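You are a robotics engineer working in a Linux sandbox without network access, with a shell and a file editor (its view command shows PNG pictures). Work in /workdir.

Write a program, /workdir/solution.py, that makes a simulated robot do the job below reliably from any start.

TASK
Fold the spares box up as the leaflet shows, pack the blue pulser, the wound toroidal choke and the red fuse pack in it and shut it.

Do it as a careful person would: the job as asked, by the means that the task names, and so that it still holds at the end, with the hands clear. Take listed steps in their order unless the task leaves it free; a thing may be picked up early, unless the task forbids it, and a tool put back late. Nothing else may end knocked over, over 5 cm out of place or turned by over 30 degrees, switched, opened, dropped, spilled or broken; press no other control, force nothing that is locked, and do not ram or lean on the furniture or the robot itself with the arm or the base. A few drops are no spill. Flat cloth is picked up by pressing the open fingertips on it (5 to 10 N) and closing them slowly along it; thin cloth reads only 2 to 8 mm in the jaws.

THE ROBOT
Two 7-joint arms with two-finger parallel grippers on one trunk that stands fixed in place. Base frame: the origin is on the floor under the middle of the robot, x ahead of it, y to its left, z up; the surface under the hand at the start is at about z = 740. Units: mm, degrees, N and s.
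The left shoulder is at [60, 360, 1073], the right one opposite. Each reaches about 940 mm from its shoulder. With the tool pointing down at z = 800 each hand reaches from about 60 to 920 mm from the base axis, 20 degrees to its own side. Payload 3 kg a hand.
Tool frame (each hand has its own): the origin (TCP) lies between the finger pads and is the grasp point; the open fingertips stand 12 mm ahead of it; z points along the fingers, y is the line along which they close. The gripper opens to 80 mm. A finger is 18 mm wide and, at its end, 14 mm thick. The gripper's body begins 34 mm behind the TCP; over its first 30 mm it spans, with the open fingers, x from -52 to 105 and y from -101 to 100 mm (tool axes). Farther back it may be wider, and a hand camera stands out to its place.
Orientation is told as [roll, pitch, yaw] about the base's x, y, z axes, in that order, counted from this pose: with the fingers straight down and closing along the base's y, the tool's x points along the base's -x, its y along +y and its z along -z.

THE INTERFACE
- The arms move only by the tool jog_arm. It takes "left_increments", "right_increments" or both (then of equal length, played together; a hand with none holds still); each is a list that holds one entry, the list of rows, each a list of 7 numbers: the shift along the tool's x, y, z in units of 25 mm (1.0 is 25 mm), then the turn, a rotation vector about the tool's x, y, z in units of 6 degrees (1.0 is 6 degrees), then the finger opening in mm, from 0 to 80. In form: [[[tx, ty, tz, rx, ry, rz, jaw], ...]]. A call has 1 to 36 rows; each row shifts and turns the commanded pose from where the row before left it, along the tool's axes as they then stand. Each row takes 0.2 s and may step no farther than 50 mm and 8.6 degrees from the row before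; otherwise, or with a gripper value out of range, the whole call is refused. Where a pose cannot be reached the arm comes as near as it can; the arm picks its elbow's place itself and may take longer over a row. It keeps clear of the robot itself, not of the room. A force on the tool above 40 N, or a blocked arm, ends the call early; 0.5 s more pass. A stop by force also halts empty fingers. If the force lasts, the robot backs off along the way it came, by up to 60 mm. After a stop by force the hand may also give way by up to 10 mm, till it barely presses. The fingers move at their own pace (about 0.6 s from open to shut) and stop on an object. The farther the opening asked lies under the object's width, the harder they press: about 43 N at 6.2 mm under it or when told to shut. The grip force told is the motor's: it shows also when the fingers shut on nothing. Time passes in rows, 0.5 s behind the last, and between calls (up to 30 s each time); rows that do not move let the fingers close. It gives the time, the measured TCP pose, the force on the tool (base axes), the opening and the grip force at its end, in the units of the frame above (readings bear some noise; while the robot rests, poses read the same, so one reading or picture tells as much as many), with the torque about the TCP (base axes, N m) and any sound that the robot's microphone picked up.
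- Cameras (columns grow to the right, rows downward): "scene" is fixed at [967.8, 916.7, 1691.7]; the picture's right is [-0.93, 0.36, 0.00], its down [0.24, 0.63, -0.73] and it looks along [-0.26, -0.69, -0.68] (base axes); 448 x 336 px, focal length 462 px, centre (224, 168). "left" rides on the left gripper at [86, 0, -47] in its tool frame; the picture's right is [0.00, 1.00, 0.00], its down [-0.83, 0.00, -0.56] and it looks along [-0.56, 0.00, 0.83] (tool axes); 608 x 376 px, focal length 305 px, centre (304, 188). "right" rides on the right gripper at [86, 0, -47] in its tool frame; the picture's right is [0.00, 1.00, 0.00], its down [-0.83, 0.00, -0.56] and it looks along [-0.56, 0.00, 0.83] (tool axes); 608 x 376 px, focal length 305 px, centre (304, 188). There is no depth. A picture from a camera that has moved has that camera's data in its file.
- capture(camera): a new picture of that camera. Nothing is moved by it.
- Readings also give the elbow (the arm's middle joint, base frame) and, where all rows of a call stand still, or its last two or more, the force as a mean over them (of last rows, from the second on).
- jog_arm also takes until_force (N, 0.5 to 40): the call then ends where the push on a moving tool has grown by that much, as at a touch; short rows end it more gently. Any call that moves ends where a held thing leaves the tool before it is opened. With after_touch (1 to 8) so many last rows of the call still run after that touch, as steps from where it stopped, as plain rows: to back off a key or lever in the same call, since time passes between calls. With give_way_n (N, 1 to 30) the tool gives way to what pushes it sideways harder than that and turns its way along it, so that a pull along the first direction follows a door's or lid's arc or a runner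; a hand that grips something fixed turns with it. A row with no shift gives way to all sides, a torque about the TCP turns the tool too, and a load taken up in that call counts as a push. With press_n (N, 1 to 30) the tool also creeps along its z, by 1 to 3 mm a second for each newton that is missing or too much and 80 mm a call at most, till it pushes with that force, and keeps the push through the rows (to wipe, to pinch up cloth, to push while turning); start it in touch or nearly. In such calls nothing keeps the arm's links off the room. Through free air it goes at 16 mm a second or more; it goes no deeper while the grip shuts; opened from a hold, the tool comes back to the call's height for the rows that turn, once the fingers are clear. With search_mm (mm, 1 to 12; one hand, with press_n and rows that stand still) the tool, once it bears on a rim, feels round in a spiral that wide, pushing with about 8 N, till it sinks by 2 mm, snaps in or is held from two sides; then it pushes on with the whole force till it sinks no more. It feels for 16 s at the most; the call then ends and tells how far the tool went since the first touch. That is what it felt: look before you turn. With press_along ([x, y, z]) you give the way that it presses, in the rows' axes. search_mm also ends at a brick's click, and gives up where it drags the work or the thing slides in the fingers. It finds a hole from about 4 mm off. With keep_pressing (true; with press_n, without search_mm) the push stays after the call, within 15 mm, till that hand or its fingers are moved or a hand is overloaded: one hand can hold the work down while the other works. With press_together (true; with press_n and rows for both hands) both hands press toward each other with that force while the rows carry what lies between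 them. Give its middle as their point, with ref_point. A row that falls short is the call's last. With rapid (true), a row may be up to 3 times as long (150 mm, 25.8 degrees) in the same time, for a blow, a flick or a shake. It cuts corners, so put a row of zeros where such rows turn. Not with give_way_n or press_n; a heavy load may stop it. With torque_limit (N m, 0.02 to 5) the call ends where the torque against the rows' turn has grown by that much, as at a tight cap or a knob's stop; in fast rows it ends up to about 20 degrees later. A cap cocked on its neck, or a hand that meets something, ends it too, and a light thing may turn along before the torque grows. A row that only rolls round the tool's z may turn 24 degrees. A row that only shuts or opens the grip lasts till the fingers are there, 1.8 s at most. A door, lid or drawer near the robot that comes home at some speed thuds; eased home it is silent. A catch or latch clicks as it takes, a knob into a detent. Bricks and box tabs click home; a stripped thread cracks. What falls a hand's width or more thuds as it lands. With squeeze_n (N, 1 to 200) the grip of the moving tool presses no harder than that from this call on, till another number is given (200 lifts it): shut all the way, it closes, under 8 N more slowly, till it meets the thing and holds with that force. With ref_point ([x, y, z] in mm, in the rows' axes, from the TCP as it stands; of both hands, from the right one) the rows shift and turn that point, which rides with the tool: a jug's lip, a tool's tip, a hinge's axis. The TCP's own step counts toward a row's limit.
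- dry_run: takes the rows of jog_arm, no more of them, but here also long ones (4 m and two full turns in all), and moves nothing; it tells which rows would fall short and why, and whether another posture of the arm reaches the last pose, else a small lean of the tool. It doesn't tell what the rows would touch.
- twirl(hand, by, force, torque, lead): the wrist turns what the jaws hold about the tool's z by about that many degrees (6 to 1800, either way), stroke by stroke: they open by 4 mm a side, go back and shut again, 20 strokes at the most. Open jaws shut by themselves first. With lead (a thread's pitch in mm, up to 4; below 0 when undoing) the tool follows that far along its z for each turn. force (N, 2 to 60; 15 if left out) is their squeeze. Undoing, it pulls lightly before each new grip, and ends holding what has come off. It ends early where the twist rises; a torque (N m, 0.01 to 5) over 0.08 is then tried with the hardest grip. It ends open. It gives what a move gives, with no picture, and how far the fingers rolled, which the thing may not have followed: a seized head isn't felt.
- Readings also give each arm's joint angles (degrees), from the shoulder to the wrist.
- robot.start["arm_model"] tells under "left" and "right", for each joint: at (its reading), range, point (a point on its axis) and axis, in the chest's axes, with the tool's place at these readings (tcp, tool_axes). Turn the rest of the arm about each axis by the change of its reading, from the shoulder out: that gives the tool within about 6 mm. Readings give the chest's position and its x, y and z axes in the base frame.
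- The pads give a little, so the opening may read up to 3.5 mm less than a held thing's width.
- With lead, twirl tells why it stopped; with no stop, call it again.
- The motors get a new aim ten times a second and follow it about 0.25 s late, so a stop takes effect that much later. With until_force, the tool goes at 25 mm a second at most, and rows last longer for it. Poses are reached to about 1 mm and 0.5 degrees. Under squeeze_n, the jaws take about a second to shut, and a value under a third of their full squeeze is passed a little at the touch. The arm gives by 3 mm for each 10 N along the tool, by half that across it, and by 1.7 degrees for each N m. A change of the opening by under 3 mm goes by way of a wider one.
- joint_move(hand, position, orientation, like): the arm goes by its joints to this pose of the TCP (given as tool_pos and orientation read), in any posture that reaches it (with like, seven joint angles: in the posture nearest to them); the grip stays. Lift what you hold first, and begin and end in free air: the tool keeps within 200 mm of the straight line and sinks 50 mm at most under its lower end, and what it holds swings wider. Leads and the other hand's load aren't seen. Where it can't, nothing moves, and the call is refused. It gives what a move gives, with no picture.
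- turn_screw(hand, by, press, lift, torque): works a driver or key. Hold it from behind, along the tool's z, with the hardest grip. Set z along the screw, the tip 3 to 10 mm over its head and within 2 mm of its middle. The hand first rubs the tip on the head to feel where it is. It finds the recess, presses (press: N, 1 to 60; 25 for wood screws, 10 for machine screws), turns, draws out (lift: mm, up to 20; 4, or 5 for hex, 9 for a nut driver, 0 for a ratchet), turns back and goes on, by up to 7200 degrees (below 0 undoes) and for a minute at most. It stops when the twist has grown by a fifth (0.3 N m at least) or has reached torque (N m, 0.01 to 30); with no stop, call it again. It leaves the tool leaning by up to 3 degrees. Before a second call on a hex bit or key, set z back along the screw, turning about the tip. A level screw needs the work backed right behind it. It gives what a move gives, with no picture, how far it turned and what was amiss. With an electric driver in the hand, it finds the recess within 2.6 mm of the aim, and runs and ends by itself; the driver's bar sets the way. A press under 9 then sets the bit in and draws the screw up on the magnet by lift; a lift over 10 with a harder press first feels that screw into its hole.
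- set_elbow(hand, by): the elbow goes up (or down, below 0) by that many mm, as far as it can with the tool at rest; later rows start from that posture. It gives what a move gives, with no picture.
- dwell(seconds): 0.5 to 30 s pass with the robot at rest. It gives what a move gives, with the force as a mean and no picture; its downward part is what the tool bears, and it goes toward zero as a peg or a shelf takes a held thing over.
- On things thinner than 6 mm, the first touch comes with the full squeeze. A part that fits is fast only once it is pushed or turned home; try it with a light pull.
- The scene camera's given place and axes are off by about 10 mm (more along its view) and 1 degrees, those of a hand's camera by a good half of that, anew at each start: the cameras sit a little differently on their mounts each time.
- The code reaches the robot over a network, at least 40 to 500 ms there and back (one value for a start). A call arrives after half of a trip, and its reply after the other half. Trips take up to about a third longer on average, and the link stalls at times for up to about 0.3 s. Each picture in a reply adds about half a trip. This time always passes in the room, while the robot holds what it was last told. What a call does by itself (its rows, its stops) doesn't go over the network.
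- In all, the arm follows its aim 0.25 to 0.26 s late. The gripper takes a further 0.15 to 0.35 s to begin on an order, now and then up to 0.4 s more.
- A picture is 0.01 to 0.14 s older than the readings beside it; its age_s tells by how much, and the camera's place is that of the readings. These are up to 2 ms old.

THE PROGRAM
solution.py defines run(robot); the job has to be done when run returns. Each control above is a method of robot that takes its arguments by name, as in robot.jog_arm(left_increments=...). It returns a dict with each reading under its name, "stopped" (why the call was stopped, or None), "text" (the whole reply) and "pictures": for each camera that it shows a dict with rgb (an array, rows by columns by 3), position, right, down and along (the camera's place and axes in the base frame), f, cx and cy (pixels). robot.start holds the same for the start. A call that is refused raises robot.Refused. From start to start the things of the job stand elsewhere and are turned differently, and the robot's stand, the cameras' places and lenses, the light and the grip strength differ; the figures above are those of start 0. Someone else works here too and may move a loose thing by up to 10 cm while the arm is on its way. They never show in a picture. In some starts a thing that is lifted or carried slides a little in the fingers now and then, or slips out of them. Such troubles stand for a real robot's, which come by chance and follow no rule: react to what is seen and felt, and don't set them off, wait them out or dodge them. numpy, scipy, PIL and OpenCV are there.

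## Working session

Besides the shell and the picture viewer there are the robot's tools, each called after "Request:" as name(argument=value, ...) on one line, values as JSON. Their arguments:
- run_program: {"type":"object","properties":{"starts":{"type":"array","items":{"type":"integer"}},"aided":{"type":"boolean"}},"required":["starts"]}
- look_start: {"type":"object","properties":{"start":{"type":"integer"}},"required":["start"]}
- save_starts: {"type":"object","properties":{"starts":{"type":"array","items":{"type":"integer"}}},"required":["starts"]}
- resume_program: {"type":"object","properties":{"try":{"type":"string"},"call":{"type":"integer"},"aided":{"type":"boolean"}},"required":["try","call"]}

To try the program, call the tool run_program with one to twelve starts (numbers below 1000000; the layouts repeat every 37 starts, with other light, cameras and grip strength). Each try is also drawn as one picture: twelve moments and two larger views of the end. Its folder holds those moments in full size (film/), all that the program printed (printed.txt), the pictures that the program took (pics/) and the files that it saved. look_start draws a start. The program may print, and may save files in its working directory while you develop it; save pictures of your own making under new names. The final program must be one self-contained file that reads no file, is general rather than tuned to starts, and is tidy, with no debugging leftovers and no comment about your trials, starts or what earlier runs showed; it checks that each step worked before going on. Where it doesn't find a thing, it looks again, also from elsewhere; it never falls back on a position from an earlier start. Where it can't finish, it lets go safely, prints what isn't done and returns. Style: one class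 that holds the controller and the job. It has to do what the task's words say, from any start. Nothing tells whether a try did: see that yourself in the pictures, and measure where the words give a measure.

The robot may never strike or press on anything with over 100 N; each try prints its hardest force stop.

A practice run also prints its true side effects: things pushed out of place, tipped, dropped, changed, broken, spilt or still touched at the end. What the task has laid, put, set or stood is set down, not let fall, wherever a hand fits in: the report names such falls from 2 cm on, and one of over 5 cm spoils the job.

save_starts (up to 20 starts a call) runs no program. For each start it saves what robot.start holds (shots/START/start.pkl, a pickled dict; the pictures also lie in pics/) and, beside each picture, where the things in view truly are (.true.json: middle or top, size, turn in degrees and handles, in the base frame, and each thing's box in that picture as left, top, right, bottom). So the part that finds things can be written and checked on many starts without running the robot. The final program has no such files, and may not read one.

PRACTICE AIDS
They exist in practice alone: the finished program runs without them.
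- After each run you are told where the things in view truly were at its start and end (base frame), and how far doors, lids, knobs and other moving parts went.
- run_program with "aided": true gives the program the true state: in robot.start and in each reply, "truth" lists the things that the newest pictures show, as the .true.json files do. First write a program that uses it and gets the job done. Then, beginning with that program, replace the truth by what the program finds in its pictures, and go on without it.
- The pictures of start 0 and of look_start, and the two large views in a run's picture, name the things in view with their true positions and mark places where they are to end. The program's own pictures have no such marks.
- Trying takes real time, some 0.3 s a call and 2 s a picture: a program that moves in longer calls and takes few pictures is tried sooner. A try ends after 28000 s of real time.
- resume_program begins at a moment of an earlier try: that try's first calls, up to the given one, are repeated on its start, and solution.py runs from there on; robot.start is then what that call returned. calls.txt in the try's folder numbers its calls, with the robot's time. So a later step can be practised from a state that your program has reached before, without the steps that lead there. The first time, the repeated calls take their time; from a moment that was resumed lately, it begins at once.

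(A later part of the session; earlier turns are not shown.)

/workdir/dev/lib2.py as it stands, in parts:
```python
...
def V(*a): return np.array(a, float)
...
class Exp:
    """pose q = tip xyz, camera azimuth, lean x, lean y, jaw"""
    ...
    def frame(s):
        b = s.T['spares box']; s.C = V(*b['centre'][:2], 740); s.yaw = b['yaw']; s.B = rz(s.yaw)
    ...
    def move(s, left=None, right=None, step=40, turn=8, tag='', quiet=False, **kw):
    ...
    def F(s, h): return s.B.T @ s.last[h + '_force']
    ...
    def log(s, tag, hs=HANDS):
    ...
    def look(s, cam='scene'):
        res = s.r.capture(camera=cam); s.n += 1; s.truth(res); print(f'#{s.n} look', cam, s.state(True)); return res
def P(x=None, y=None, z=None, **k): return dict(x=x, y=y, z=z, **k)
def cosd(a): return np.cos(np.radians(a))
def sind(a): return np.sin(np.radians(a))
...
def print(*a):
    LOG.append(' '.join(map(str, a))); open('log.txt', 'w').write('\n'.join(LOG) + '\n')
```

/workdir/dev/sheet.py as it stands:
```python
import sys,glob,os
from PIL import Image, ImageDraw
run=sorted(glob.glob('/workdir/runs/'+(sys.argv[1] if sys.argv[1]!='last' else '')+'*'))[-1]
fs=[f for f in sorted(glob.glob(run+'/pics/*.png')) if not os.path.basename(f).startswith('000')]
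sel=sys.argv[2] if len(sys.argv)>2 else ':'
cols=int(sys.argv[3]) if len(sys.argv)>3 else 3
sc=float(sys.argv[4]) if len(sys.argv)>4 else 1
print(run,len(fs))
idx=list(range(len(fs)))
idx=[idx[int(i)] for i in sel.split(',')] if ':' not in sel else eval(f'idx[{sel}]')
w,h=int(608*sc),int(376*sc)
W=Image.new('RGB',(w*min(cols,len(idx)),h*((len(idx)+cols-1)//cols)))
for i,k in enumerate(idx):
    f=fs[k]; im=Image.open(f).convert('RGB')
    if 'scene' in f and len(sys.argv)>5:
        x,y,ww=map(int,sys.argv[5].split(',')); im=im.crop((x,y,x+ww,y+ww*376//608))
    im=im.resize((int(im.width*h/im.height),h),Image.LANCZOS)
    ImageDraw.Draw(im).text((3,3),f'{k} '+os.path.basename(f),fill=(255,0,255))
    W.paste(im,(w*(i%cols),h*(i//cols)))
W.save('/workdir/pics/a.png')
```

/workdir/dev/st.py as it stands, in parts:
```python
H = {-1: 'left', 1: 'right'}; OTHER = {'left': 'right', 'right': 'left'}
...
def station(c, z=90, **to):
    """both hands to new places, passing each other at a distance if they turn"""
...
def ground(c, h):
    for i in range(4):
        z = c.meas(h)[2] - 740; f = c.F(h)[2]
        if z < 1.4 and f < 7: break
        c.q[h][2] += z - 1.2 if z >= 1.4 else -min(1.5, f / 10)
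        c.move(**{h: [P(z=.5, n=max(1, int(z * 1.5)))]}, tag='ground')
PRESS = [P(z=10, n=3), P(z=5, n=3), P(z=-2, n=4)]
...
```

Request:
resume_program(try="031_start4", call=75, aided=true)

```text
start 4: the program ran to its end; ended at 206 s after 9 calls; force stops 0; side effects: none; picture: runs/033_start4/film.png
truly, at the start (base frame, mm): spares box middle [505.0, -14.0, 741.0], turned -90.0 degrees; blue pulser middle [556.0, -195.0, 750.0], turned -71.0 degrees; spares box inside top [507.0, -14.0, 743.0], turned -90.0 degrees; wound toroidal choke middle [652.0, -195.0, 750.0], turned 15.0 degrees; red fuse pack middle [365.0, -227.0, 750.0], turned -136.0 degrees; leaflet middle [515.0, -393.0, 873.0], turned 176.0 degrees; spares box left side middle [506.0, 92.0, 741.0], turned to 0.0 degrees (shut 90.0, open 0.0); spares box front wall middle [402.0, -13.0, 741.0], turned to -0.0 degrees (shut 90.0, open 0.0); spares box left front ear middle [401.0, 92.0, 741.0], turned to -0.0 degrees (shut 90.0, open 0.0); spares box wall top middle [375.0, -13.0, 741.0], turned to -0.0 degrees (shut 90.0, open 0.0); spares box back wall middle [609.0, -15.0, 741.0], turned to -0.0 degrees (shut 90.0, open 0.0); spares box left back ear middle [609.0, 91.0, 741.0], turned to 0.0 degrees (shut 90.0, open 0.0); spares box inner wall middle [348.0, -13.0, 741.0], turned to 0.0 degrees (shut 90.0, open 0.0); spares box right side middle [505.0, -120.0, 741.0], turned to 0.0 degrees (shut 90.0, open 0.0); spares box right front ear middle [400.0, -119.0, 741.0], turned to -0.0 degrees (shut 90.0, open 0.0); spares box right back ear middle [607.0, -120.0, 741.0], turned to 0.0 degrees (shut 90.0, open 0.0)
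truly, at the end (base frame, mm): spares box middle [509.0, -11.0, 742.0], turned -93.0 degrees; blue pulser middle [556.0, -195.0, 750.0], turned -71.0 degrees; spares box inside top [511.0, -11.0, 743.0], turned -93.0 degrees; wound toroidal choke middle [652.0, -195.0, 750.0], turned 15.0 degrees; red fuse pack middle [365.0, -227.0, 750.0], turned -136.0 degrees; spares box wall top middle [400.0, -5.0, 782.0], turned to 57.4 degrees (shut 90.0, open 0.0); spares box inner wall middle [424.0, -6.0, 790.0], turned to 60.4 degrees (shut 90.0, open 0.0); spares box left back ear middle [589.0, 40.0, 767.0], turned to 87.1 degrees (shut 90.0, open 0.0); spares box right back ear middle [582.0, -71.0, 767.0], turned to 88.0 degrees (shut 90.0, open 0.0); spares box back wall middle [612.0, -17.0, 742.0], turned to -0.0 degrees (shut 90.0, open 0.0); spares box front wall middle [414.0, -6.0, 760.0], turned to 50.2 degrees (shut 90.0, open 0.0); spares box right front ear middle [428.0, -60.0, 767.0], turned to 85.2 degrees (shut 90.0, open 0.0); spares box left front ear middle [434.0, 47.0, 767.0], turned to 85.2 degrees (shut 90.0, open 0.0); spares box lid middle [710.0, -23.0, 741.0], turned to 0.0 degrees (shut 90.0, open 0.0); spares box left side middle [514.0, 71.0, 766.0], turned to 87.5 degrees (shut 90.0, open 0.0); spares box right side middle [504.0, -94.0, 766.0], turned to 87.5 degrees (shut 90.0, open 0.0)
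truly, parts that move: spares box left side turns from 90 (shut) to 0 (open) degrees: 0 at the start, 0 to 89.9 on the way, 87.5 at the end; spares box front wall turns from 90 (shut) to 0 (open) degrees: -0 at the start, -0 to 90 on the way, 50.2 at the end; spares box left front ear turns from 90 (shut) to 0 (open) degrees: -0 at the start, -0 to 85.2 on the way, 85.2 at the end; spares box wall top turns from 90 (shut) to 0 (open) degrees: -0 at the start, -0 to 91.3 on the way, 57.4 at the end; spares box back wall turns from 90 (shut) to 0 (open) degrees: -0 at the start, -1.4 to -0 on the way, -0 at the end; spares box left back ear turns from 90 (shut) to 0 (open) degrees: 0 at the start, 0 to 87.2 on the way, 87.1 at the end; spares box inner wall turns from 90 (shut) to 0 (open) degrees: 0 at the start, 0 to 110.1 on the way, 60.4 at the end; spares box right side turns from 90 (shut) to 0 (open) degrees: 0 at the start, 0 to 89.9 on the way, 87.5 at the end
```

```bash
cd /workdir && dev/L
```

```text
#1 t193 R[-0.2 -73.6 22.1] F[-2 17 4] w18 | box=[0 -2 2]-93t0 LS=90 RS=90 RF=90 LB=87 RB=88 FW=89 WT=89 IW=73 LID=1
#2 t195 R[-0.2 -79.3 23.9] F[0 8 2] w9 | box=[0 -3 2]-93t0 FW=90 WT=70 IW=110 BW=-1
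#3 t197 R[-0.2 -79.4 23.9] F[-3 9 8] w9 | LID=2
#4 t198 R[-0.2 -79.4 23.9] F[-1 9 14] w9 | 
#5 t199 R[-0.3 -79.3 23.8] F[2 3 22] w9 | WT=71 IW=109
#6 t202 R[-0.1 -79. 24.4] F[-1 1 2] w40 | RF=89 FW=87 WT=70 IW=80 BW=0 LID=1
#7 t204 R[1.6 -83.5 68.4] F[1 0 0] w40 | LS=88 RS=88 RF=85 FW=50 WT=57 IW=60
#8 t206 L[-1.1 98.5 139.9] F[0 0 0] w40 R[-0.7 -154.3 150.] F[-1 -1 0] w40 | box=[-1 -3 2]-93t0 LID=0
#9 look left box=[-1 -3 2]-93t0 LS=88 RS=88 LF=85 RF=85 LB=87 RB=88 FW=50 WT=57 IW=60
```

```bash
cd /workdir && cat > dev/e14.py <<'E'
def run(robot):
    c = Exp(robot)
    h = 'right'
    mv = lambda ws, **k: c.move(**{h: ws}, **k)
    def tr(y, z, ly, j, n=2): return P(0, y, z, ly=ly, j=j, pad=(0, -1), n=n)
    mv([tr(-82, 20, 0, 30, 3)])
    mv([tr(-82, 14, 0, 30, 3)])
    mv([tr(-82, 9, 0, 30, 3)])
    mv([tr(-81, 9, 0, 20, 3)])
    mv([tr(-81, 9, 0, 14, 3)]); print(c.last['right_finger_force'])
    mv([tr(-81, 9, 0, 9, 3)]); print(c.last['right_finger_force'])
    mv([P(z=6, n=3)])
    mv([P(z=3, n=3)])
    mv([P(z=0, n=3)])
    mv([P(j=40, n=5)])
    mv([P(z=70, n=3)])
    c.move(left=[P(z=60, n=3), P(0, 100, 150, ly=0, n=3)], right=[P(y=-150, z=150)])
    c.look('left')
E
cat dev/lib2.py dev/st.py dev/e14.py > solution.py
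```

```text
(no output)
```

Request:
resume_program(try="031_start4", call=75, aided=true)

```text
start 4: the program ran to its end; ended at 210 s after 13 calls; force stops 0; side effects: none; picture: runs/034_start4/film.png
truly, at the start (base frame, mm): spares box middle [505.0, -14.0, 741.0], turned -90.0 degrees; blue pulser middle [556.0, -195.0, 750.0], turned -71.0 degrees; spares box inside top [507.0, -14.0, 743.0], turned -90.0 degrees; wound toroidal choke middle [652.0, -195.0, 750.0], turned 15.0 degrees; red fuse pack middle [365.0, -227.0, 750.0], turned -136.0 degrees; leaflet middle [515.0, -393.0, 873.0], turned 176.0 degrees; spares box left side middle [506.0, 92.0, 741.0], turned to 0.0 degrees (shut 90.0, open 0.0); spares box front wall middle [402.0, -13.0, 741.0], turned to -0.0 degrees (shut 90.0, open 0.0); spares box left front ear middle [401.0, 92.0, 741.0], turned to -0.0 degrees (shut 90.0, open 0.0); spares box wall top middle [375.0, -13.0, 741.0], turned to -0.0 degrees (shut 90.0, open 0.0); spares box back wall middle [609.0, -15.0, 741.0], turned to -0.0 degrees (shut 90.0, open 0.0); spares box left back ear middle [609.0, 91.0, 741.0], turned to 0.0 degrees (shut 90.0, open 0.0); spares box inner wall middle [348.0, -13.0, 741.0], turned to 0.0 degrees (shut 90.0, open 0.0); spares box right side middle [505.0, -120.0, 741.0], turned to 0.0 degrees (shut 90.0, open 0.0); spares box right front ear middle [400.0, -119.0, 741.0], turned to -0.0 degrees (shut 90.0, open 0.0); spares box right back ear middle [607.0, -120.0, 741.0], turned to 0.0 degrees (shut 90.0, open 0.0)
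truly, at the end (base frame, mm): spares box middle [510.0, -11.0, 742.0], turned -93.0 degrees; blue pulser middle [556.0, -195.0, 750.0], turned -71.0 degrees; spares box inside top [511.0, -11.0, 743.0], turned -93.0 degrees; wound toroidal choke middle [652.0, -195.0, 750.0], turned 15.0 degrees; red fuse pack middle [365.0, -227.0, 750.0], turned -136.0 degrees; spares box wall top middle [434.0, -7.0, 791.0], turned to 69.9 degrees (shut 90.0, open 0.0); spares box left back ear middle [590.0, 39.0, 766.0], turned to 87.1 degrees (shut 90.0, open 0.0); spares box right back ear middle [583.0, -70.0, 766.0], turned to 88.0 degrees (shut 90.0, open 0.0); spares box front wall middle [430.0, -7.0, 766.0], turned to 89.7 degrees (shut 90.0, open 0.0); spares box back wall middle [613.0, -17.0, 742.0], turned to -0.0 degrees (shut 90.0, open 0.0); spares box inner wall middle [438.0, -7.0, 768.0], turned to 108.1 degrees (shut 90.0, open 0.0); spares box right front ear middle [431.0, -59.0, 766.0], turned to 89.6 degrees (shut 90.0, open 0.0); spares box left front ear middle [437.0, 45.0, 766.0], turned to 89.6 degrees (shut 90.0, open 0.0); spares box left side middle [514.0, 70.0, 766.0], turned to 89.4 degrees (shut 90.0, open 0.0); spares box right side middle [505.0, -93.0, 766.0], turned to 89.4 degrees (shut 90.0, open 0.0); spares box lid middle [711.0, -22.0, 741.0], turned to 0.0 degrees (shut 90.0, open 0.0)
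truly, parts that move: spares box left side turns from 90 (shut) to 0 (open) degrees: 0 at the start, 0 to 90 on the way, 89.4 at the end; spares box front wall turns from 90 (shut) to 0 (open) degrees: -0 at the start, -0 to 89.7 on the way, 89.7 at the end; spares box left front ear turns from 90 (shut) to 0 (open) degrees: -0 at the start, -0 to 89.6 on the way, 89.6 at the end; spares box wall top turns from 90 (shut) to 0 (open) degrees: -0 at the start, -0 to 96.8 on the way, 69.9 at the end; spares box back wall turns from 90 (shut) to 0 (open) degrees: -0 at the start, -0.2 to -0 on the way, -0 at the end; spares box left back ear turns from 90 (shut) to 0 (open) degrees: 0 at the start, 0 to 87.2 on the way, 87.1 at the end; spares box inner wall turns from 90 (shut) to 0 (open) degrees: 0 at the start, 0 to 108.2 on the way, 108.1 at the end; spares box right side turns from 90 (shut) to 0 (open) degrees: 0 at the start, 0 to 90 on the way, 89.4 at the end
```

```bash
cd /workdir && dev/L
```

```text
#1 t193 R[-0.4 -74. 17.7] F[0 3 0] w31 | box=[0 0 2]-93t0 LS=90 RS=90 RF=90 LB=87 RB=88 FW=89 WT=97 IW=62 LID=1
#2 t194 R[-0.4 -72.8 14.] F[2 4 5] w31 | 
#3 t195 R[-0.5 -72. 11.1] F[-1 7 8] w31 | box=[0 0 1]-93t0
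#4 t197 R[-0.2 -71.6 11.2] F[-2 17 6] w24 | box=[0 -2 2]-93t0 WT=93 IW=67
#5 t198 R[-0.3 -74. 12.1] F[-1 13 8] w19 | box=[0 -2 1]-93t0 WT=82 IW=84
15.9
#6 t200 R[-0.1 -77.2 13.] F[1 14 10] w13 | WT=71 IW=104
14.9
#7 t201 R[-0.2 -77.3 13.] F[1 11 19] w13 | FW=90 WT=70
#8 t202 R[-0.3 -77.5 8.9] F[0 10 15] w12 | IW=106
#9 t204 R[-0.5 -77.8 7.] F[3 10 19] w11 | IW=107
#10 t207 R[-0.5 -78.1 7.5] F[0 1 0] w40 | box=[0 -2 2]-93t0 RS=89 IW=108
#11 t208 R[-1. -84.8 68.9] F[0 0 0] w40 | LS=89
#12 t210 L[-3. 96. 143.5] F[0 0 0] w40 R[-0.2 -151.1 149.9] F[0 1 0] w40 | box=[-1 -2 2]-93t0 LID=0
#13 look left box=[-1 -2 2]-93t0 LS=89 RS=89 LF=90 RF=90 LB=87 RB=88 FW=90 WT=70 IW=108
```

```bash
cd /workdir && cat > dev/e14.py <<'E'
def run(robot):
    c = Exp(robot)
    h = 'right'
    mv = lambda ws, **k: c.move(**{h: ws}, **k)
    mv([P(0, -75, 62, j=0, ly=0, n=5)])
    for z in (55, 52, 49, 46, 43):
        r = mv([P(z=z, n=3)]); print([k for k in r if not k.startswith(('left', 'right'))])
    mv([P(z=70, n=3)])
    c.move(left=[P(z=60, n=3), P(0, 100, 150, ly=0, n=3)], right=[P(y=-150, z=150)])
    c.look('left')
E
cat dev/lib2.py dev/st.py dev/e14.py > solution.py
```

```text
(no output)
```

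Request:
resume_program(try="034_start4", call=86, aided=true)

```text
start 4: the program ran to its end; ended at 220 s after 9 calls; force stops 0; side effects: none; picture: runs/035_start4/film.png
truly, at the start (base frame, mm): spares box middle [505.0, -14.0, 741.0], turned -90.0 degrees; blue pulser middle [556.0, -195.0, 750.0], turned -71.0 degrees; spares box inside top [507.0, -14.0, 743.0], turned -90.0 degrees; wound toroidal choke middle [652.0, -195.0, 750.0], turned 15.0 degrees; red fuse pack middle [365.0, -227.0, 750.0], turned -136.0 degrees; leaflet middle [515.0, -393.0, 873.0], turned 176.0 degrees; spares box left side middle [506.0, 92.0, 741.0], turned to 0.0 degrees (shut 90.0, open 0.0); spares box front wall middle [402.0, -13.0, 741.0], turned to -0.0 degrees (shut 90.0, open 0.0); spares box left front ear middle [401.0, 92.0, 741.0], turned to -0.0 degrees (shut 90.0, open 0.0); spares box wall top middle [375.0, -13.0, 741.0], turned to -0.0 degrees (shut 90.0, open 0.0); spares box back wall middle [609.0, -15.0, 741.0], turned to -0.0 degrees (shut 90.0, open 0.0); spares box left back ear middle [609.0, 91.0, 741.0], turned to 0.0 degrees (shut 90.0, open 0.0); spares box inner wall middle [348.0, -13.0, 741.0], turned to 0.0 degrees (shut 90.0, open 0.0); spares box right side middle [505.0, -120.0, 741.0], turned to 0.0 degrees (shut 90.0, open 0.0); spares box right front ear middle [400.0, -119.0, 741.0], turned to -0.0 degrees (shut 90.0, open 0.0); spares box right back ear middle [607.0, -120.0, 741.0], turned to 0.0 degrees (shut 90.0, open 0.0)
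truly, at the end (base frame, mm): spares box middle [510.0, -11.0, 742.0], turned -93.0 degrees; blue pulser middle [556.0, -195.0, 750.0], turned -71.0 degrees; spares box inside top [511.0, -11.0, 743.0], turned -93.0 degrees; wound toroidal choke middle [652.0, -195.0, 750.0], turned 15.0 degrees; red fuse pack middle [365.0, -227.0, 750.0], turned -136.0 degrees; spares box wall top middle [434.0, -7.0, 791.0], turned to 70.3 degrees (shut 90.0, open 0.0); spares box left back ear middle [590.0, 39.0, 766.0], turned to 87.1 degrees (shut 90.0, open 0.0); spares box right back ear middle [583.0, -70.0, 766.0], turned to 88.0 degrees (shut 90.0, open 0.0); spares box front wall middle [430.0, -7.0, 766.0], turned to 89.6 degrees (shut 90.0, open 0.0); spares box back wall middle [613.0, -17.0, 742.0], turned to -0.0 degrees (shut 90.0, open 0.0); spares box inner wall middle [438.0, -7.0, 768.0], turned to 107.0 degrees (shut 90.0, open 0.0); spares box left side middle [514.0, 71.0, 766.0], turned to 89.3 degrees (shut 90.0, open 0.0); spares box right side middle [505.0, -93.0, 766.0], turned to 89.2 degrees (shut 90.0, open 0.0); spares box lid middle [710.0, -23.0, 741.0], turned to 0.0 degrees (shut 90.0, open 0.0); spares box left lid wing middle [719.0, 73.0, 742.0], turned to 0.2 degrees (shut 90.0, open 0.0); spares box right lid wing middle [708.0, -118.0, 742.0], turned to 0.0 degrees (shut 90.0, open 0.0)
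truly, parts that move: spares box left side turns from 90 (shut) to 0 (open) degrees: 0 at the start, 0 to 90 on the way, 89.3 at the end; spares box front wall turns from 90 (shut) to 0 (open) degrees: -0 at the start, -0 to 89.9 on the way, 89.6 at the end; spares box left front ear turns from 90 (shut) to 0 (open) degrees: -0 at the start, -0 to -0 on the way, -0 at the end; spares box wall top turns from 90 (shut) to 0 (open) degrees: -0 at the start, -0 to 96.8 on the way, 70.3 at the end; spares box back wall turns from 90 (shut) to 0 (open) degrees: -0 at the start, -0.2 to -0 on the way, -0 at the end; spares box left back ear turns from 90 (shut) to 0 (open) degrees: 0 at the start, 0 to 87.2 on the way, 87.1 at the end; spares box inner wall turns from 90 (shut) to 0 (open) degrees: 0 at the start, 0 to 108.2 on the way, 107 at the end; spares box right side turns from 90 (shut) to 0 (open) degrees: 0 at the start, 0 to 90 on the way, 89.2 at the end
```

```bash
cd /workdir && dev/L; python3 dev/sheet.py last : 2 1.5
```

```text
#1 t210 R[0.7 -72.7 62.] F[1 0 0] w0 | box=[0 0 2]-93t0 LS=89 RS=89 RF=90 LB=87 RB=88 FW=90 WT=70 IW=108 LID=1
#2 t211 R[1. -72. 54.7] F[0 0 0] w0 | 
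['stopped', 'text', 'time_s', 'chest position', 'chest axes', 'stops so far', 'truth', 'pictures']
#3 t212 R[1.5 -71.8 53.5] F[0 -2 1] w0 | 
['stopped', 'text', 'time_s', 'chest position', 'chest axes', 'stops so far', 'truth', 'pictures']
#4 t214 R[1.5 -71.7 53.] F[5 -2 14] w0 | box=[0 0 1]-93t0 IW=107
['stopped', 'text', 'time_s', 'chest position', 'chest axes', 'stops so far', 'truth', 'pictures']
#5 t215 R[1.4 -71.4 52.6] F[8 -4 22] w0 | 
['stopped', 'text', 'time_s', 'chest position', 'chest axes', 'stops so far', 'truth', 'pictures']
#6 t216 R[1.3 -71.2 52.5] F[8 -4 28] w0 | 
['stopped', 'text', 'time_s', 'chest position', 'chest axes', 'stops so far', 'truth', 'pictures']
#7 t218 R[1. -73.1 69.1] F[0 0 1] w0 | box=[0 0 2]-93t0
#8 t219 L[-1.6 97.6 138.4] F[0 0 0] w40 R[1.4 -144.8 146.7] F[0 0 0] w0 | box=[-1 0 2]-93t0 LID=0
#9 look left box=[-1 0 2]-93t0 LS=89 RS=89 RF=90 LB=87 RB=88 FW=90 WT=70 IW=107
/workdir/runs/035_start4 1
```

View /workdir/pics/a.png

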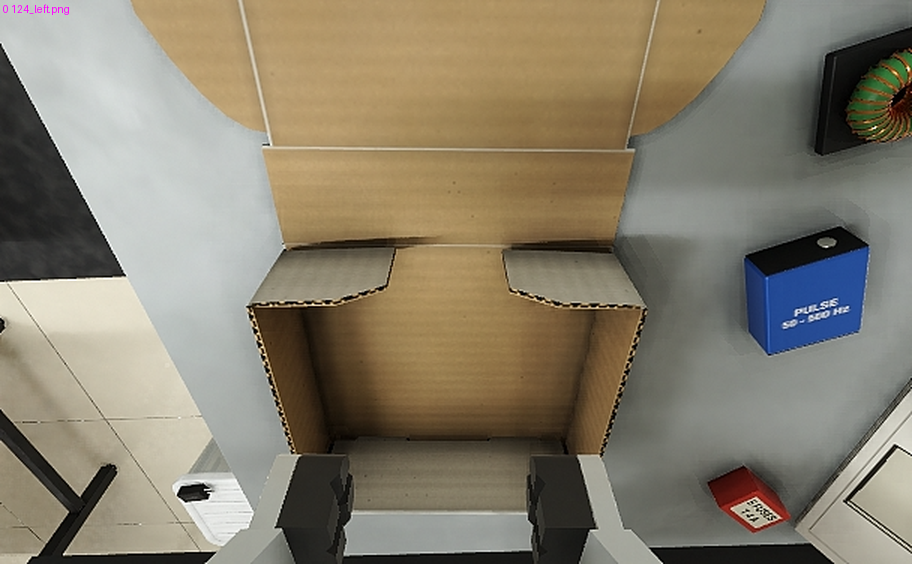

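```bash
cd /workdir && cat > dev/e14.py <<'E'
def run(robot):
    c = Exp(robot)
    h = 'right'
    mv = lambda ws, **k: c.move(**{h: ws}, **k)
    c.log('s')
    c.move(left=[P(z=30, n=3)])
    mv([P(j=0, n=5)])
    mv([P(z=4, n=3)])
    mv([P(j=11, n=3)])
    mv([P(z=2, n=3)])
    mv([P(j=40, n=5)])
    mv([P(z=70, n=3)])
    c.move(left=[P(z=60, n=3), P(0, 100, 150, ly=0, n=3)], right=[P(y=-150, z=150)])
    c.look('left')
E
cat dev/lib2.py dev/st.py dev/e14.py > solution.py
```

```text
(no output)
```

Request:
resume_program(try="034_start4", call=84, aided=true)

```text
start 4: the program ran to its end; ended at 220 s after 10 calls; force stops 1, the hardest at 40 N; side effects: none; picture: runs/036_start4/film.png
truly, at the start (base frame, mm): spares box middle [505.0, -14.0, 741.0], turned -90.0 degrees; blue pulser middle [556.0, -195.0, 750.0], turned -71.0 degrees; spares box inside top [507.0, -14.0, 743.0], turned -90.0 degrees; wound toroidal choke middle [652.0, -195.0, 750.0], turned 15.0 degrees; red fuse pack middle [365.0, -227.0, 750.0], turned -136.0 degrees; leaflet middle [515.0, -393.0, 873.0], turned 176.0 degrees; spares box left side middle [506.0, 92.0, 741.0], turned to 0.0 degrees (shut 90.0, open 0.0); spares box front wall middle [402.0, -13.0, 741.0], turned to -0.0 degrees (shut 90.0, open 0.0); spares box left front ear middle [401.0, 92.0, 741.0], turned to -0.0 degrees (shut 90.0, open 0.0); spares box wall top middle [375.0, -13.0, 741.0], turned to -0.0 degrees (shut 90.0, open 0.0); spares box back wall middle [609.0, -15.0, 741.0], turned to -0.0 degrees (shut 90.0, open 0.0); spares box left back ear middle [609.0, 91.0, 741.0], turned to 0.0 degrees (shut 90.0, open 0.0); spares box inner wall middle [348.0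, -13.0, 741.0], turned to 0.0 degrees (shut 90.0, open 0.0); spares box right side middle [505.0, -120.0, 741.0], turned to 0.0 degrees (shut 90.0, open 0.0); spares box right front ear middle [400.0, -119.0, 741.0], turned to -0.0 degrees (shut 90.0, open 0.0); spares box right back ear middle [607.0, -120.0, 741.0], turned to 0.0 degrees (shut 90.0, open 0.0)
truly, at the end (base frame, mm): spares box middle [510.0, -10.0, 742.0], turned -94.0 degrees; blue pulser middle [556.0, -195.0, 750.0], turned -71.0 degrees; spares box inside top [512.0, -10.0, 743.0], turned -94.0 degrees; wound toroidal choke middle [652.0, -195.0, 750.0], turned 15.0 degrees; red fuse pack middle [365.0, -227.0, 750.0], turned -136.0 degrees; spares box wall top middle [434.0, -5.0, 790.0], turned to 81.2 degrees (shut 90.0, open 0.0); spares box right back ear middle [583.0, -69.0, 766.0], turned to 87.9 degrees (shut 90.0, open 0.0); spares box left back ear middle [591.0, 40.0, 766.0], turned to 87.0 degrees (shut 90.0, open 0.0); spares box front wall middle [431.0, -5.0, 766.0], turned to 89.5 degrees (shut 90.0, open 0.0); spares box inner wall middle [438.0, -5.0, 767.0], turned to 97.8 degrees (shut 90.0, open 0.0); spares box back wall middle [613.0, -16.0, 742.0], turned to -0.1 degrees (shut 90.0, open 0.0); spares box right front ear middle [431.0, -58.0, 766.0], turned to 89.6 degrees (shut 90.0, open 0.0); spares box left front ear middle [438.0, 47.0, 766.0], turned to 89.6 degrees (shut 90.0, open 0.0); spares box right side middle [505.0, -92.0, 766.0], turned to 89.4 degrees (shut 90.0, open 0.0); spares box left side middle [515.0, 72.0, 766.0], turned to 89.4 degrees (shut 90.0, open 0.0); spares box lid middle [711.0, -23.0, 741.0], turned to 0.1 degrees (shut 90.0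, open 0.0)
truly, parts that move: spares box left side turns from 90 (shut) to 0 (open) degrees: 0 at the start, 0 to 90 on the way, 89.4 at the end; spares box front wall turns from 90 (shut) to 0 (open) degrees: -0 at the start, -0 to 90.2 on the way, 89.5 at the end; spares box left front ear turns from 90 (shut) to 0 (open) degrees: -0 at the start, -0 to 89.6 on the way, 89.6 at the end; spares box wall top turns from 90 (shut) to 0 (open) degrees: -0 at the start, -0 to 96.8 on the way, 81.2 at the end; spares box back wall turns from 90 (shut) to 0 (open) degrees: -0 at the start, -0.1 to 0.2 on the way, -0.1 at the end; spares box left back ear turns from 90 (shut) to 0 (open) degrees: 0 at the start, 0 to 87.2 on the way, 87 at the end; spares box inner wall turns from 90 (shut) to 0 (open) degrees: 0 at the start, 0 to 109.1 on the way, 97.8 at the end; spares box right side turns from 90 (shut) to 0 (open) degrees: 0 at the start, 0 to 90 on the way, 89.4 at the end
```

```bash
cd /workdir && dev/L
```

```text
#0 s t204 L[-41.5 116.2 5.9] F[0 -7 22] w40 R[-0.6 -75.9 6.8] F[2 12 18] w11 | box=[0 0 1]-93t0 LS=90 RS=90 RF=90 LB=87 RB=88 FW=90 WT=70 IW=107 LID=1
#1 t205 L[-44.9 114.7 20.2] F[-1 0 0] w40 | box=[-1 -2 1]-93t0 LID=0
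#2 t206 R[-1.2 -77.3 6.9] F[0 -1 0] w9 | box=[-1 -1 2]-93t0 WT=71 IW=109 // stopped in row 1 (right hand): t
#3 t209 R[-0.4 -76.3 6.4] F[1 0 0] w9 | box=[-1 0 2]-93t0 LS=89 RS=89 WT=81 IW=100 // heard: click, click
#4 t210 R[-1.6 -75.6 6.1] F[1 0 4] w9 | box=[-2 1 1]-94t0
#5 t212 R[-1.5 -75.6 5.9] F[2 0 3] w11 | box=[-2 0 2]-94t0 IW=98
#6 t213 R[-1.5 -75. 5.8] F[0 -1 6] w11 | 
#7 t216 R[-1.5 -75.1 5.9] F[0 0 0] w40 | 
#8 t217 R[-1. -76.9 69.1] F[0 0 0] w40 | 
#9 t220 L[0.8 100.7 149.6] F[-1 0 0] w40 R[-2.8 -149.9 149.6] F[0 1 0] w40 | 
#10 look left box=[-2 0 2]-94t0 LS=89 RS=89 LF=90 RF=90 LB=87 RB=88 FW=90 WT=81 IW=98
```

```bash
cd /workdir && cat >> dev/st.py <<'E'
def wings(c, low=9):
    def mv(s, w, **k): return c.move(**{H[s]: w}, **k)
    r = 39.5; Y = 215
    for s in (-1, 1):
        c.frame()
        station(c, 60, **{H[-s]: P(-s * 25, Y - 10, az=90 + 90 * s, lx=-s * 10, ly=0, j=50), H[s]: P(s * 130, Y, az=90 - 90 * s, lx=0, ly=0, j=30)})
        c.move(**{H[-s]: PRESS, H[s]: [P(z=8, n=3), P(z=3, n=3), P(z=0, n=4)]})
        ground(c, H[s])
        def arc(a, d, h=0): return P(s * (86 + (r - d) * cosd(a)), Y, .3 + max(0, (r - d) * sind(a) - h))
        for k in range(3):
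            if k == 0: mv(s, [dict(arc(0, 6), n=6), P(n=2)] + [arc(a, 6) for a in (3, 10, 20, 30, 40, 48)])
            else: mv(s, [P(x=s * 124, n=2)] + [arc(a, 4, 7) for a in (12, 20, 30, 40, 50, 60, 70, 80)] + [P(n=2)])
            ok = k and s * c.F(H[s])[0] > 1.5
            mv(s, [P(s * 130, Y, 24, n=3)])
            if ok: break
            mv(s, [P(z=6, n=2), P(z=2.5, n=2)], quiet=True)
    station(c, 60, left=P(-132, Y + 15, lx=0, j=20), right=P(132, Y - 15, lx=0, j=20))
    c.frame()
    def both(pts, **k): c.move(**{H[s]: [P(s * x, Y - s * 15, z, lx=s * t, j=20, n=n) for x, z, t, n in pts] for s in (-1, 1)}, **k)
    both([(128, 8, 0, 3), (116, 10, 5, 2), (104, 19, 10, 2), (90, 24, 15, 2), (74, 27, 15, 3), (62, 25, 15, 3)])
    both([(55, 18, 15, 3), (52, low, 15, 3), (52, low, 15, 12)])
    both([(55, 28, 15, 2), (76, 36, 15, 2), (105, 40, 10, 2), (125, 90, 0, 3)])
def flap(c, h='left'):
    mv = lambda ws, **k: c.move(**{h: ws}, **k)
    c.frame(); r = 39.8
    station(c, 70, **{h: P(0, 329, az=90, lx=0, ly=0, j=20), OTHER[h]: P(0, 165, az=-90, lx=0, ly=-20, j=60)})
    c.move(**{OTHER[h]: PRESS, h: [P(z=8, n=3), P(z=3, n=3), P(z=0.5, n=4)]})
    ground(c, h)
    def arc(a, d, up=0, **k): return P(0, 284.2 + (r - d) * cosd(a), .5 + max(0, (r - d) * sind(a) - up), **k)
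    mv([arc(0, 6, n=6), P(n=2)] + [arc(a, 6) for a in (3, 10, 20, 30, 40, 48)])
    mv([P(0, 329, 24, n=3)])
    mv([P(z=6, n=2), P(z=2.5, n=2), P(y=322, n=2)] + [arc(a, 4, 7) for a in (12, 20, 30, 40, 50, 60, 70, 80)])
    mv([P(0, 272, 27, ly=10, n=3), P(0, 260, 25, ly=15, n=3), P(0, 253, 18, n=3), P(0, 250, 9, n=3), P(n=12)])
    mv([P(0, 253, 28, n=2), P(0, 274, 36, n=2), P(0, 300, 40, ly=0, n=2), P(z=70)])
E
cat > dev/e15.py <<'E'
def run(robot):
    c = Exp(robot)
    c.move(left=[P(-150, 120, 120, ly=0)], right=[P(j=0, n=5)])
    c.move(right=[P(y=-190, z=7, n=8), P(j=40, n=3), P(z=80, n=3)])
    c.look('scene')
    wings(c)
    flap(c)
E
cat dev/lib2.py dev/st.py dev/e15.py > solution.py
```

```text
(no output)
```

Request:
resume_program(try="036_start4", call=89, aided=true)

```text
start 4: the program ran to its end; ended at 295 s after 32 calls; force stops 1, the hardest at 40 N; side effects: kitbox lid is still touched; picture: runs/037_start4/film.png
truly, at the start (base frame, mm): spares box middle [505.0, -14.0, 741.0], turned -90.0 degrees; blue pulser middle [556.0, -195.0, 750.0], turned -71.0 degrees; spares box inside top [507.0, -14.0, 743.0], turned -90.0 degrees; wound toroidal choke middle [652.0, -195.0, 750.0], turned 15.0 degrees; red fuse pack middle [365.0, -227.0, 750.0], turned -136.0 degrees; leaflet middle [515.0, -393.0, 873.0], turned 176.0 degrees; spares box left side middle [506.0, 92.0, 741.0], turned to 0.0 degrees (shut 90.0, open 0.0); spares box front wall middle [402.0, -13.0, 741.0], turned to -0.0 degrees (shut 90.0, open 0.0); spares box left front ear middle [401.0, 92.0, 741.0], turned to -0.0 degrees (shut 90.0, open 0.0); spares box wall top middle [375.0, -13.0, 741.0], turned to -0.0 degrees (shut 90.0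, open 0.0); spares box back wall middle [609.0, -15.0, 741.0], turned to -0.0 degrees (shut 90.0, open 0.0); spares box left back ear middle [609.0, 91.0, 741.0], turned to 0.0 degrees (shut 90.0, open 0.0); spares box inner wall middle [348.0, -13.0, 741.0], turned to 0.0 degrees (shut 90.0, open 0.0); spares box right side middle [505.0, -120.0, 741.0], turned to 0.0 degrees (shut 90.0, open 0.0); spares box right front ear middle [400.0, -119.0, 741.0], turned to -0.0 degrees (shut 90.0, open 0.0); spares box right back ear middle [607.0, -120.0, 741.0], turned to 0.0 degrees (shut 90.0, open 0.0)
truly, at the end (base frame, mm): spares box middle [388.0, 44.0, 742.0], turned -87.0 degrees; blue pulser middle [556.0, -195.0, 750.0], turned -71.0 degrees; wound toroidal choke middle [652.0, -195.0, 750.0], turned 15.0 degrees; red fuse pack middle [365.0, -227.0, 750.0], turned -136.0 degrees; spares box lid middle [589.0, 56.0, 741.0], turned to 0.1 degrees (shut 90.0, open 0.0); spares box back wall middle [492.0, 50.0, 741.0], turned to -0.1 degrees (shut 90.0, open 0.0); spares box lid flap middle [662.0, 60.0, 761.0], turned to 92.9 degrees (shut 90.0, open 0.0); spares box left lid wing middle [588.0, 138.0, 759.0], turned to 74.5 degrees (shut 90.0, open 0.0); spares box left back ear middle [462.0, 103.0, 766.0], turned to 86.8 degrees (shut 90.0, open 0.0); spares box right back ear middle [468.0, -6.0, 766.0], turned to 87.7 degrees (shut 90.0, open 0.0); spares box right lid wing middle [598.0, -37.0, 751.0], turned to 30.5 degrees (shut 90.0, open 0.0); spares box right side middle [393.0, -38.0, 766.0], turned to 89.3 degrees (shut 90.0, open 0.0); spares box inner wall middle [316.0, 40.0, 767.0], turned to 97.0 degrees (shut 90.0, open 0.0); spares box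 front wall middle [309.0, 39.0, 766.0], turned to 89.5 degrees (shut 90.0, open 0.0); leaflet middle [515.0, -393.0, 873.0], turned 176.0 degrees
truly, parts that move: spares box left side turns from 90 (shut) to 0 (open) degrees: 0 at the start, 0 to 89.5 on the way, 89.4 at the end; spares box front wall turns from 90 (shut) to 0 (open) degrees: -0 at the start, -0 to 90.2 on the way, 89.5 at the end; spares box left front ear turns from 90 (shut) to 0 (open) degrees: -0 at the start, -0 to -0 on the way, -0 at the end; spares box wall top turns from 90 (shut) to 0 (open) degrees: -0 at the start, -0 to 82.1 on the way, 82.1 at the end; spares box back wall turns from 90 (shut) to 0 (open) degrees: -0 at the start, -0.1 to 0.2 on the way, -0.1 at the end; spares box left back ear turns from 90 (shut) to 0 (open) degrees: 0 at the start, 0 to 87.1 on the way, 86.8 at the end; spares box inner wall turns from 90 (shut) to 0 (open) degrees: 0 at the start, 0 to 109.1 on the way, 97 at the end; spares box right side turns from 90 (shut) to 0 (open) degrees: 0 at the start, 0 to 89.5 on the way, 89.3 at the end
```

```bash
cd /workdir && dev/L
```

```text
#1 t214 L[-148.5 122.9 122.9] F[0 -1 -1] w40 R[1.8 -76. 5.8] F[1 0 3] w9 | box=[0 0 2]-94t0 LS=89 RS=89 RF=90 LB=87 RB=88 FW=90 WT=82 IW=98
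#2 t218 R[4.6 -189.4 79.1] F[1 0 0] w40 | box=[2 -114 1]-93t0 IW=97
#3 look scene box=[2 -114 1]-93t0 LS=89 RS=89 RF=90 LB=87 RB=88 FW=90 WT=82 IW=97
#6 t227 L[-129.5 214.7 1.] F[0 0 0] w30 R[24.5 206.1 4.6] F[2 -3 15] w50 | box=[0 0 2]-93t0
#7 t231 L[-108.1 214.2 24.8] F[0 0 -1] w30 | box=[1 1 2]-93t0 LW=8
#8 t232 L[-128.4 213.5 24.1] F[-1 0 -1] w30 | 
#10 t237 L[-92.3 214.8 30.] F[-2 1 3] w30 | box=[2 1 2]-93t0 LW=78
#11 t238 L[-129.7 212.5 24.1] F[0 0 1] w30 | box=[1 1 2]-93t0 LW=38
#14 t244 L[-24.8 204.1 4.5] F[-3 -2 12] w50 R[129.9 215.9 0.1] F[1 0 1] w30 | box=[0 0 2]-93t0
#15 t248 R[115.7 216.9 24.7] F[14 -1 5] w30 | box=[-3 1 2]-93t0 RW=36
#16 t249 R[129.7 215.2 23.] F[-1 -1 0] w30 | box=[-2 1 2]-93t0 RW=13
#18 t254 R[93.1 217. 30.4] F[5 1 2] w30 | box=[-1 2 2]-93t0 RW=79
#19 t255 R[126.9 215.1 22.7] F[0 0 0] w30 | box=[-1 1 2]-93t0 RW=39
#22 t262 L[-62. 229.4 24.4] F[0 0 0] w20 R[62. 200.6 24.6] F[0 1 -1] w20 | box=[-44 -6 2]-89t0 LW=77 RW=40
#23 t266 L[-52.4 230.9 8.7] F[0 0 1] w20 R[51.3 199. 9.1] F[-1 -1 0] w20 | box=[-47 -11 1]-87t0 LW=74 RW=30
#24 t269 L[-124.9 229.6 90.8] F[-1 0 0] w20 R[124.9 200.9 89.5] F[0 1 0] w20 | 
#27 t278 L[0.8 327.8 0.9] F[0 -1 0] w20 R[-0.8 166. 6.1] F[3 -5 13] w60 | box=[0 1 1]-87t0
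#28 t282 L[-2.2 312.2 28.8] F[-1 10 5] w20 | box=[0 -1 2]-87t0 FL=43
#29 t283 L[-0.1 328.9 23.8] F[0 0 0] w20 | box=[-1 -1 2]-87t0 FL=17
#30 t287 L[0.7 290.4 30.5] F[-1 2 1] w20 | FL=82
#31 t292 L[0.4 250.1 9.7] F[-1 1 4] w20 | FL=165
#32 t294 L[0.6 299. 71.2] F[-1 0 -1] w20 | FL=93
```

```bash
cd /workdir && cat >> dev/st.py <<'E'
def fold(c, h, hinge, az, r, end, back, hold=12):
    """hinge point, outward azimuth, panel width, last finger place (u, z), holder's distance"""
    mv = lambda ws, **k: c.move(**{h: ws}, **k)
    u = V(cosd(az), sind(az))
    def at(d, z, t=0, **k): return P(*(hinge + u * d), z, lx=t * u[0], ly=t * u[1], **k)
    c.frame()
    station(c, 70, **{h: at(r + 14, 70, az=az, j=20), OTHER[h]: at(-back, 70, -18, az=az + 180, j=60)})
    c.move(**{OTHER[h]: PRESS, h: [P(z=8, n=3), P(z=3, n=3), P(z=0.5, n=4)]})
    ground(c, h)
    def arc(a, d, up=0, **k): return at(9 + (r - d) * cosd(a), .5 + max(0, (r - d) * sind(a) - up), **k)
    mv([arc(0, 6, n=6), P(n=2)] + [arc(a, 6) for a in (3, 10, 20, 30, 40, 48)])
    mv([at(r + 14, 26, n=3), P(z=6, n=2), P(z=2.5, n=2)])
    mv([at(r + 7, 2.5, n=2)] + [arc(a, 4, 7) for a in (12, 20, 30, 40, 50, 60, 70, 80)])
    mv([at(-3, r - 13, 10, n=3), at(-.38 * r, r - 15, 15, n=3), at(end[0] + 3, (end[1] + r - 13) / 2, 15, n=3), at(*end, 15, n=3), P(n=hold)])
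    mv([at(end[0] + 3, r - 12, 15, n=2), at(0, r - 4, 15, n=2), at(25, r, 0, n=2), P(z=70)])
E
cat > dev/e15.py <<'E'
def run(robot):
    c = Exp(robot)
    fold(c, 'left', V(-77, 215), 180, 39.5, (-25, 7), 110)
    fold(c, 'right', V(77, 215), 0, 39.5, (-25, 7), 110)
    fold(c, 'left', V(0, 275.2), 90, 39.8, (-25, 4), 110)
E
cat dev/lib2.py dev/st.py dev/e15.py > solution.py
```

```text
(no output)
```

Request:
resume_program(try="037_start4", call=92, aided=true)

```text
start 4: the program ran to its end; ended at 283 s after 22 calls; force stops 0; side effects: kitbox lid is still touched; kitbox flap is still touched; picture: runs/038_start4/film.png
truly, at the start (base frame, mm): spares box middle [505.0, -14.0, 741.0], turned -90.0 degrees; blue pulser middle [556.0, -195.0, 750.0], turned -71.0 degrees; spares box inside top [507.0, -14.0, 743.0], turned -90.0 degrees; wound toroidal choke middle [652.0, -195.0, 750.0], turned 15.0 degrees; red fuse pack middle [365.0, -227.0, 750.0], turned -136.0 degrees; leaflet middle [515.0, -393.0, 873.0], turned 176.0 degrees; spares box left side middle [506.0, 92.0, 741.0], turned to 0.0 degrees (shut 90.0, open 0.0); spares box front wall middle [402.0, -13.0, 741.0], turned to -0.0 degrees (shut 90.0, open 0.0); spares box left front ear middle [401.0, 92.0, 741.0], turned to -0.0 degrees (shut 90.0, open 0.0); spares box wall top middle [375.0, -13.0, 741.0], turned to -0.0 degrees (shut 90.0, open 0.0); spares box back wall middle [609.0, -15.0, 741.0], turned to -0.0 degrees (shut 90.0, open 0.0); spares box left back ear middle [609.0, 91.0, 741.0], turned to 0.0 degrees (shut 90.0, open 0.0); spares box inner wall middle [348.0, -13.0, 741.0], turned to 0.0 degrees (shut 90.0, open 0.0); spares box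 right side middle [505.0, -120.0, 741.0], turned to 0.0 degrees (shut 90.0, open 0.0); spares box right front ear middle [400.0, -119.0, 741.0], turned to -0.0 degrees (shut 90.0, open 0.0); spares box right back ear middle [607.0, -120.0, 741.0], turned to 0.0 degrees (shut 90.0, open 0.0)
truly, at the end (base frame, mm): spares box middle [397.0, -4.0, 742.0], turned -93.0 degrees; blue pulser middle [556.0, -195.0, 750.0], turned -71.0 degrees; wound toroidal choke middle [652.0, -195.0, 750.0], turned 15.0 degrees; red fuse pack middle [365.0, -227.0, 750.0], turned -136.0 degrees; spares box lid flap middle [683.0, -18.0, 757.0], turned to 53.3 degrees (shut 90.0, open 0.0); spares box lid middle [598.0, -14.0, 741.0], turned to 0.1 degrees (shut 90.0, open 0.0); spares box back wall middle [500.0, -9.0, 741.0], turned to -0.1 degrees (shut 90.0, open 0.0); spares box left lid wing middle [604.0, 62.0, 760.0], turned to 93.4 degrees (shut 90.0, open 0.0); spares box right lid wing middle [597.0, -90.0, 760.0], turned to 92.6 degrees (shut 90.0, open 0.0); spares box left back ear middle [476.0, 47.0, 766.0], turned to 86.9 degrees (shut 90.0, open 0.0); spares box right back ear middle [470.0, -62.0, 766.0], turned to 87.8 degrees (shut 90.0, open 0.0); spares box left side middle [401.0, 78.0, 766.0], turned to 89.4 degrees (shut 90.0, open 0.0); spares box right side middle [392.0, -85.0, 766.0], turned to 89.3 degrees (shut 90.0, open 0.0); spares box inner wall middle [324.0, 0.0, 767.0], turned to 97.0 degrees (shut 90.0, open 0.0); spares box front wall middle [317.0, 0.0, 766.0], turned to 89.5 degrees (shut 90.0, open 0.0); spares box right front ear middle [318.0, -52.0, 766.0], turned to 89.6 degrees (shut 90.0, open 0.0)
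truly, parts that move: spares box left side turns from 90 (shut) to 0 (open) degrees: 0 at the start, 0 to 89.4 on the way, 89.4 at the end; spares box front wall turns from 90 (shut) to 0 (open) degrees: -0 at the start, -0 to 89.8 on the way, 89.5 at the end; spares box left front ear turns from 90 (shut) to 0 (open) degrees: -0 at the start, -0 to -0 on the way, -0 at the end; spares box wall top turns from 90 (shut) to 0 (open) degrees: -0 at the start, -0 to 82.1 on the way, 82.1 at the end; spares box back wall turns from 90 (shut) to 0 (open) degrees: -0 at the start, -0.1 to -0 on the way, -0.1 at the end; spares box left back ear turns from 90 (shut) to 0 (open) degrees: 0 at the start, 0 to 87 on the way, 86.9 at the end; spares box inner wall turns from 90 (shut) to 0 (open) degrees: 0 at the start, 0 to 98.5 on the way, 97 at the end; spares box right side turns from 90 (shut) to 0 (open) degrees: 0 at the start, 0 to 89.4 on the way, 89.3 at the end
```

```bash
cd /workdir && dev/L
```

```text
#3 t227 L[-130.6 213.7 0.2] F[-1 0 3] w20 R[32.7 216.3 5.7] F[4 -5 16] w60 | box=[0 0 2]-93t0 LS=89 RS=89 RF=90 LB=87 RB=88 FW=90 WT=82 IW=97
#4 t231 L[-115.4 214.2 24.] F[-14 -1 4] w20 | box=[3 1 2]-93t0 LW=35
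#5 t233 L[-129.5 213.2 0.7] F[-1 1 -1] w20 | box=[2 1 2]-93t0 LW=12
#6 t236 L[-94.9 214.7 28.3] F[-4 0 3] w20 | LW=75
#7 t241 L[-52.7 214.3 8.5] F[-2 -1 6] w20 | LW=166
#8 t243 L[-102.6 214.1 68.] F[-1 0 -1] w20 | LW=93
#11 t249 L[-33.2 214.5 5.8] F[-3 -4 19] w60 R[129.5 215.3 1.1] F[0 0 1] w20 | box=[0 0 2]-93t0
#12 t253 R[115.9 216.3 26.2] F[15 -1 5] w20 | box=[-2 1 2]-93t0 RW=38
#13 t255 R[130.2 215.2 1.7] F[1 1 1] w20 | RW=14
#14 t258 R[94.4 215.8 30.9] F[4 0 2] w20 | RW=78
#15 t263 R[51.8 216.2 9.5] F[0 1 5] w20 | RW=165
#16 t265 R[99.3 213.2 71.7] F[0 1 -1] w20 | RW=93
#19 t275 L[-0.8 328.4 0.3] F[0 -1 1] w20 R[-1. 166.5 5.6] F[3 -3 15] w60 | box=[0 0 2]-93t0
#20 t278 L[-3.7 309.8 28.5] F[0 9 5] w20 | box=[0 -2 2]-93t0 FL=48
#21 t280 L[-1.2 327.2 2.4] F[-1 -1 0] w20 | box=[0 -1 2]-93t0 FL=20
#22 t283 L[-1.7 307.5 20.3] F[0 3 0] w20 | FL=53 // left hand out of reach, approached as far as the arm can: row 8 (row 8: the arm would meet the other arm; short by 6.0 mm and 0.0 degrees)
```

```bash
cd /workdir && sed -i 's/def fold(c, h, hinge, az, r, end, back, hold=12):/def fold(c, h, hinge, az, r, end, back, hold=12, **hk):/; s/OTHER\[h\]: at(-back, 70, -18, az=az + 180, j=60)/OTHER[h]: dict(at(-back, 70, -18, az=az + 180, j=60), **hk)/' dev/st.py
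cat > dev/e15.py <<'E'
def run(robot):
    c = Exp(robot)
    fold(c, 'left', V(-25, 275.2), 90, 39.8, (-28, 2), 115, x=25, j=40)
    station(c, 100, left=P(-60, 270, j=40), right=P(40, 0, j=40, ly=-10))
E
cat dev/lib2.py dev/st.py dev/e15.py > solution.py
```

```text
(no output)
```

Request:
resume_program(try="038_start4", call=108, aided=true)

```text
start 4: the program ran to its end; ended at 299 s after 12 calls; force stops 0; side effects: none; picture: runs/039_start4/film.png
truly, at the start (base frame, mm): spares box middle [505.0, -14.0, 741.0], turned -90.0 degrees; blue pulser middle [556.0, -195.0, 750.0], turned -71.0 degrees; spares box inside top [507.0, -14.0, 743.0], turned -90.0 degrees; wound toroidal choke middle [652.0, -195.0, 750.0], turned 15.0 degrees; red fuse pack middle [365.0, -227.0, 750.0], turned -136.0 degrees; leaflet middle [515.0, -393.0, 873.0], turned 176.0 degrees; spares box left side middle [506.0, 92.0, 741.0], turned to 0.0 degrees (shut 90.0, open 0.0); spares box front wall middle [402.0, -13.0, 741.0], turned to -0.0 degrees (shut 90.0, open 0.0); spares box left front ear middle [401.0, 92.0, 741.0], turned to -0.0 degrees (shut 90.0, open 0.0); spares box wall top middle [375.0, -13.0, 741.0], turned to -0.0 degrees (shut 90.0, open 0.0); spares box back wall middle [609.0, -15.0, 741.0], turned to -0.0 degrees (shut 90.0, open 0.0); spares box left back ear middle [609.0, 91.0, 741.0], turned to 0.0 degrees (shut 90.0, open 0.0); spares box inner wall middle [348.0, -13.0, 741.0], turned to 0.0 degrees (shut 90.0, open 0.0); spares box right side middle [505.0, -120.0, 741.0], turned to 0.0 degrees (shut 90.0, open 0.0); spares box right front ear middle [400.0, -119.0, 741.0], turned to -0.0 degrees (shut 90.0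, open 0.0); spares box right back ear middle [607.0, -120.0, 741.0], turned to 0.0 degrees (shut 90.0, open 0.0)
truly, at the end (base frame, mm): spares box middle [397.0, -5.0, 742.0], turned -93.0 degrees; blue pulser middle [556.0, -195.0, 750.0], turned -71.0 degrees; spares box inside top [398.0, -5.0, 743.0], turned -93.0 degrees; wound toroidal choke middle [652.0, -195.0, 750.0], turned 15.0 degrees; red fuse pack middle [365.0, -227.0, 750.0], turned -136.0 degrees; spares box right side middle [393.0, -86.0, 766.0], turned to 89.3 degrees (shut 90.0, open 0.0); spares box lid flap middle [669.0, -17.0, 761.0], turned to 97.8 degrees (shut 90.0, open 0.0); spares box left lid wing middle [604.0, 62.0, 760.0], turned to 93.4 degrees (shut 90.0, open 0.0); spares box right front ear middle [318.0, -54.0, 766.0], turned to 89.6 degrees (shut 90.0, open 0.0); spares box right back ear middle [471.0, -63.0, 766.0], turned to 87.8 degrees (shut 90.0, open 0.0); spares box inner wall middle [324.0, -1.0, 767.0], turned to 97.0 degrees (shut 90.0, open 0.0); spares box front wall middle [317.0, -1.0, 766.0], turned to 89.5 degrees (shut 90.0, open 0.0); spares box lid middle [598.0, -14.0, 741.0], turned to 0.1 degrees (shut 90.0, open 0.0); spares box left side middle [400.0, 77.0, 766.0], turned to 89.4 degrees (shut 90.0, open 0.0); spares box left back ear middle [476.0, 47.0, 766.0], turned to 86.9 degrees (shut 90.0, open 0.0); spares box back wall middle [500.0, -9.0, 742.0], turned to -0.1 degrees (shut 90.0, open 0.0)
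truly, parts that move: spares box left side turns from 90 (shut) to 0 (open) degrees: 0 at the start, 0 to 89.4 on the way, 89.4 at the end; spares box front wall turns from 90 (shut) to 0 (open) degrees: -0 at the start, -0 to 89.8 on the way, 89.5 at the end; spares box left front ear turns from 90 (shut) to 0 (open) degrees: -0 at the start, -0 to -0 on the way, -0 at the end; spares box wall top turns from 90 (shut) to 0 (open) degrees: -0 at the start, -0 to 82.1 on the way, 82.1 at the end; spares box back wall turns from 90 (shut) to 0 (open) degrees: -0 at the start, -0.1 to -0 on the way, -0.1 at the end; spares box left back ear turns from 90 (shut) to 0 (open) degrees: 0 at the start, 0 to 87 on the way, 86.9 at the end; spares box inner wall turns from 90 (shut) to 0 (open) degrees: 0 at the start, 0 to 98.5 on the way, 97 at the end; spares box right side turns from 90 (shut) to 0 (open) degrees: 0 at the start, 0 to 89.4 on the way, 89.3 at the end
```

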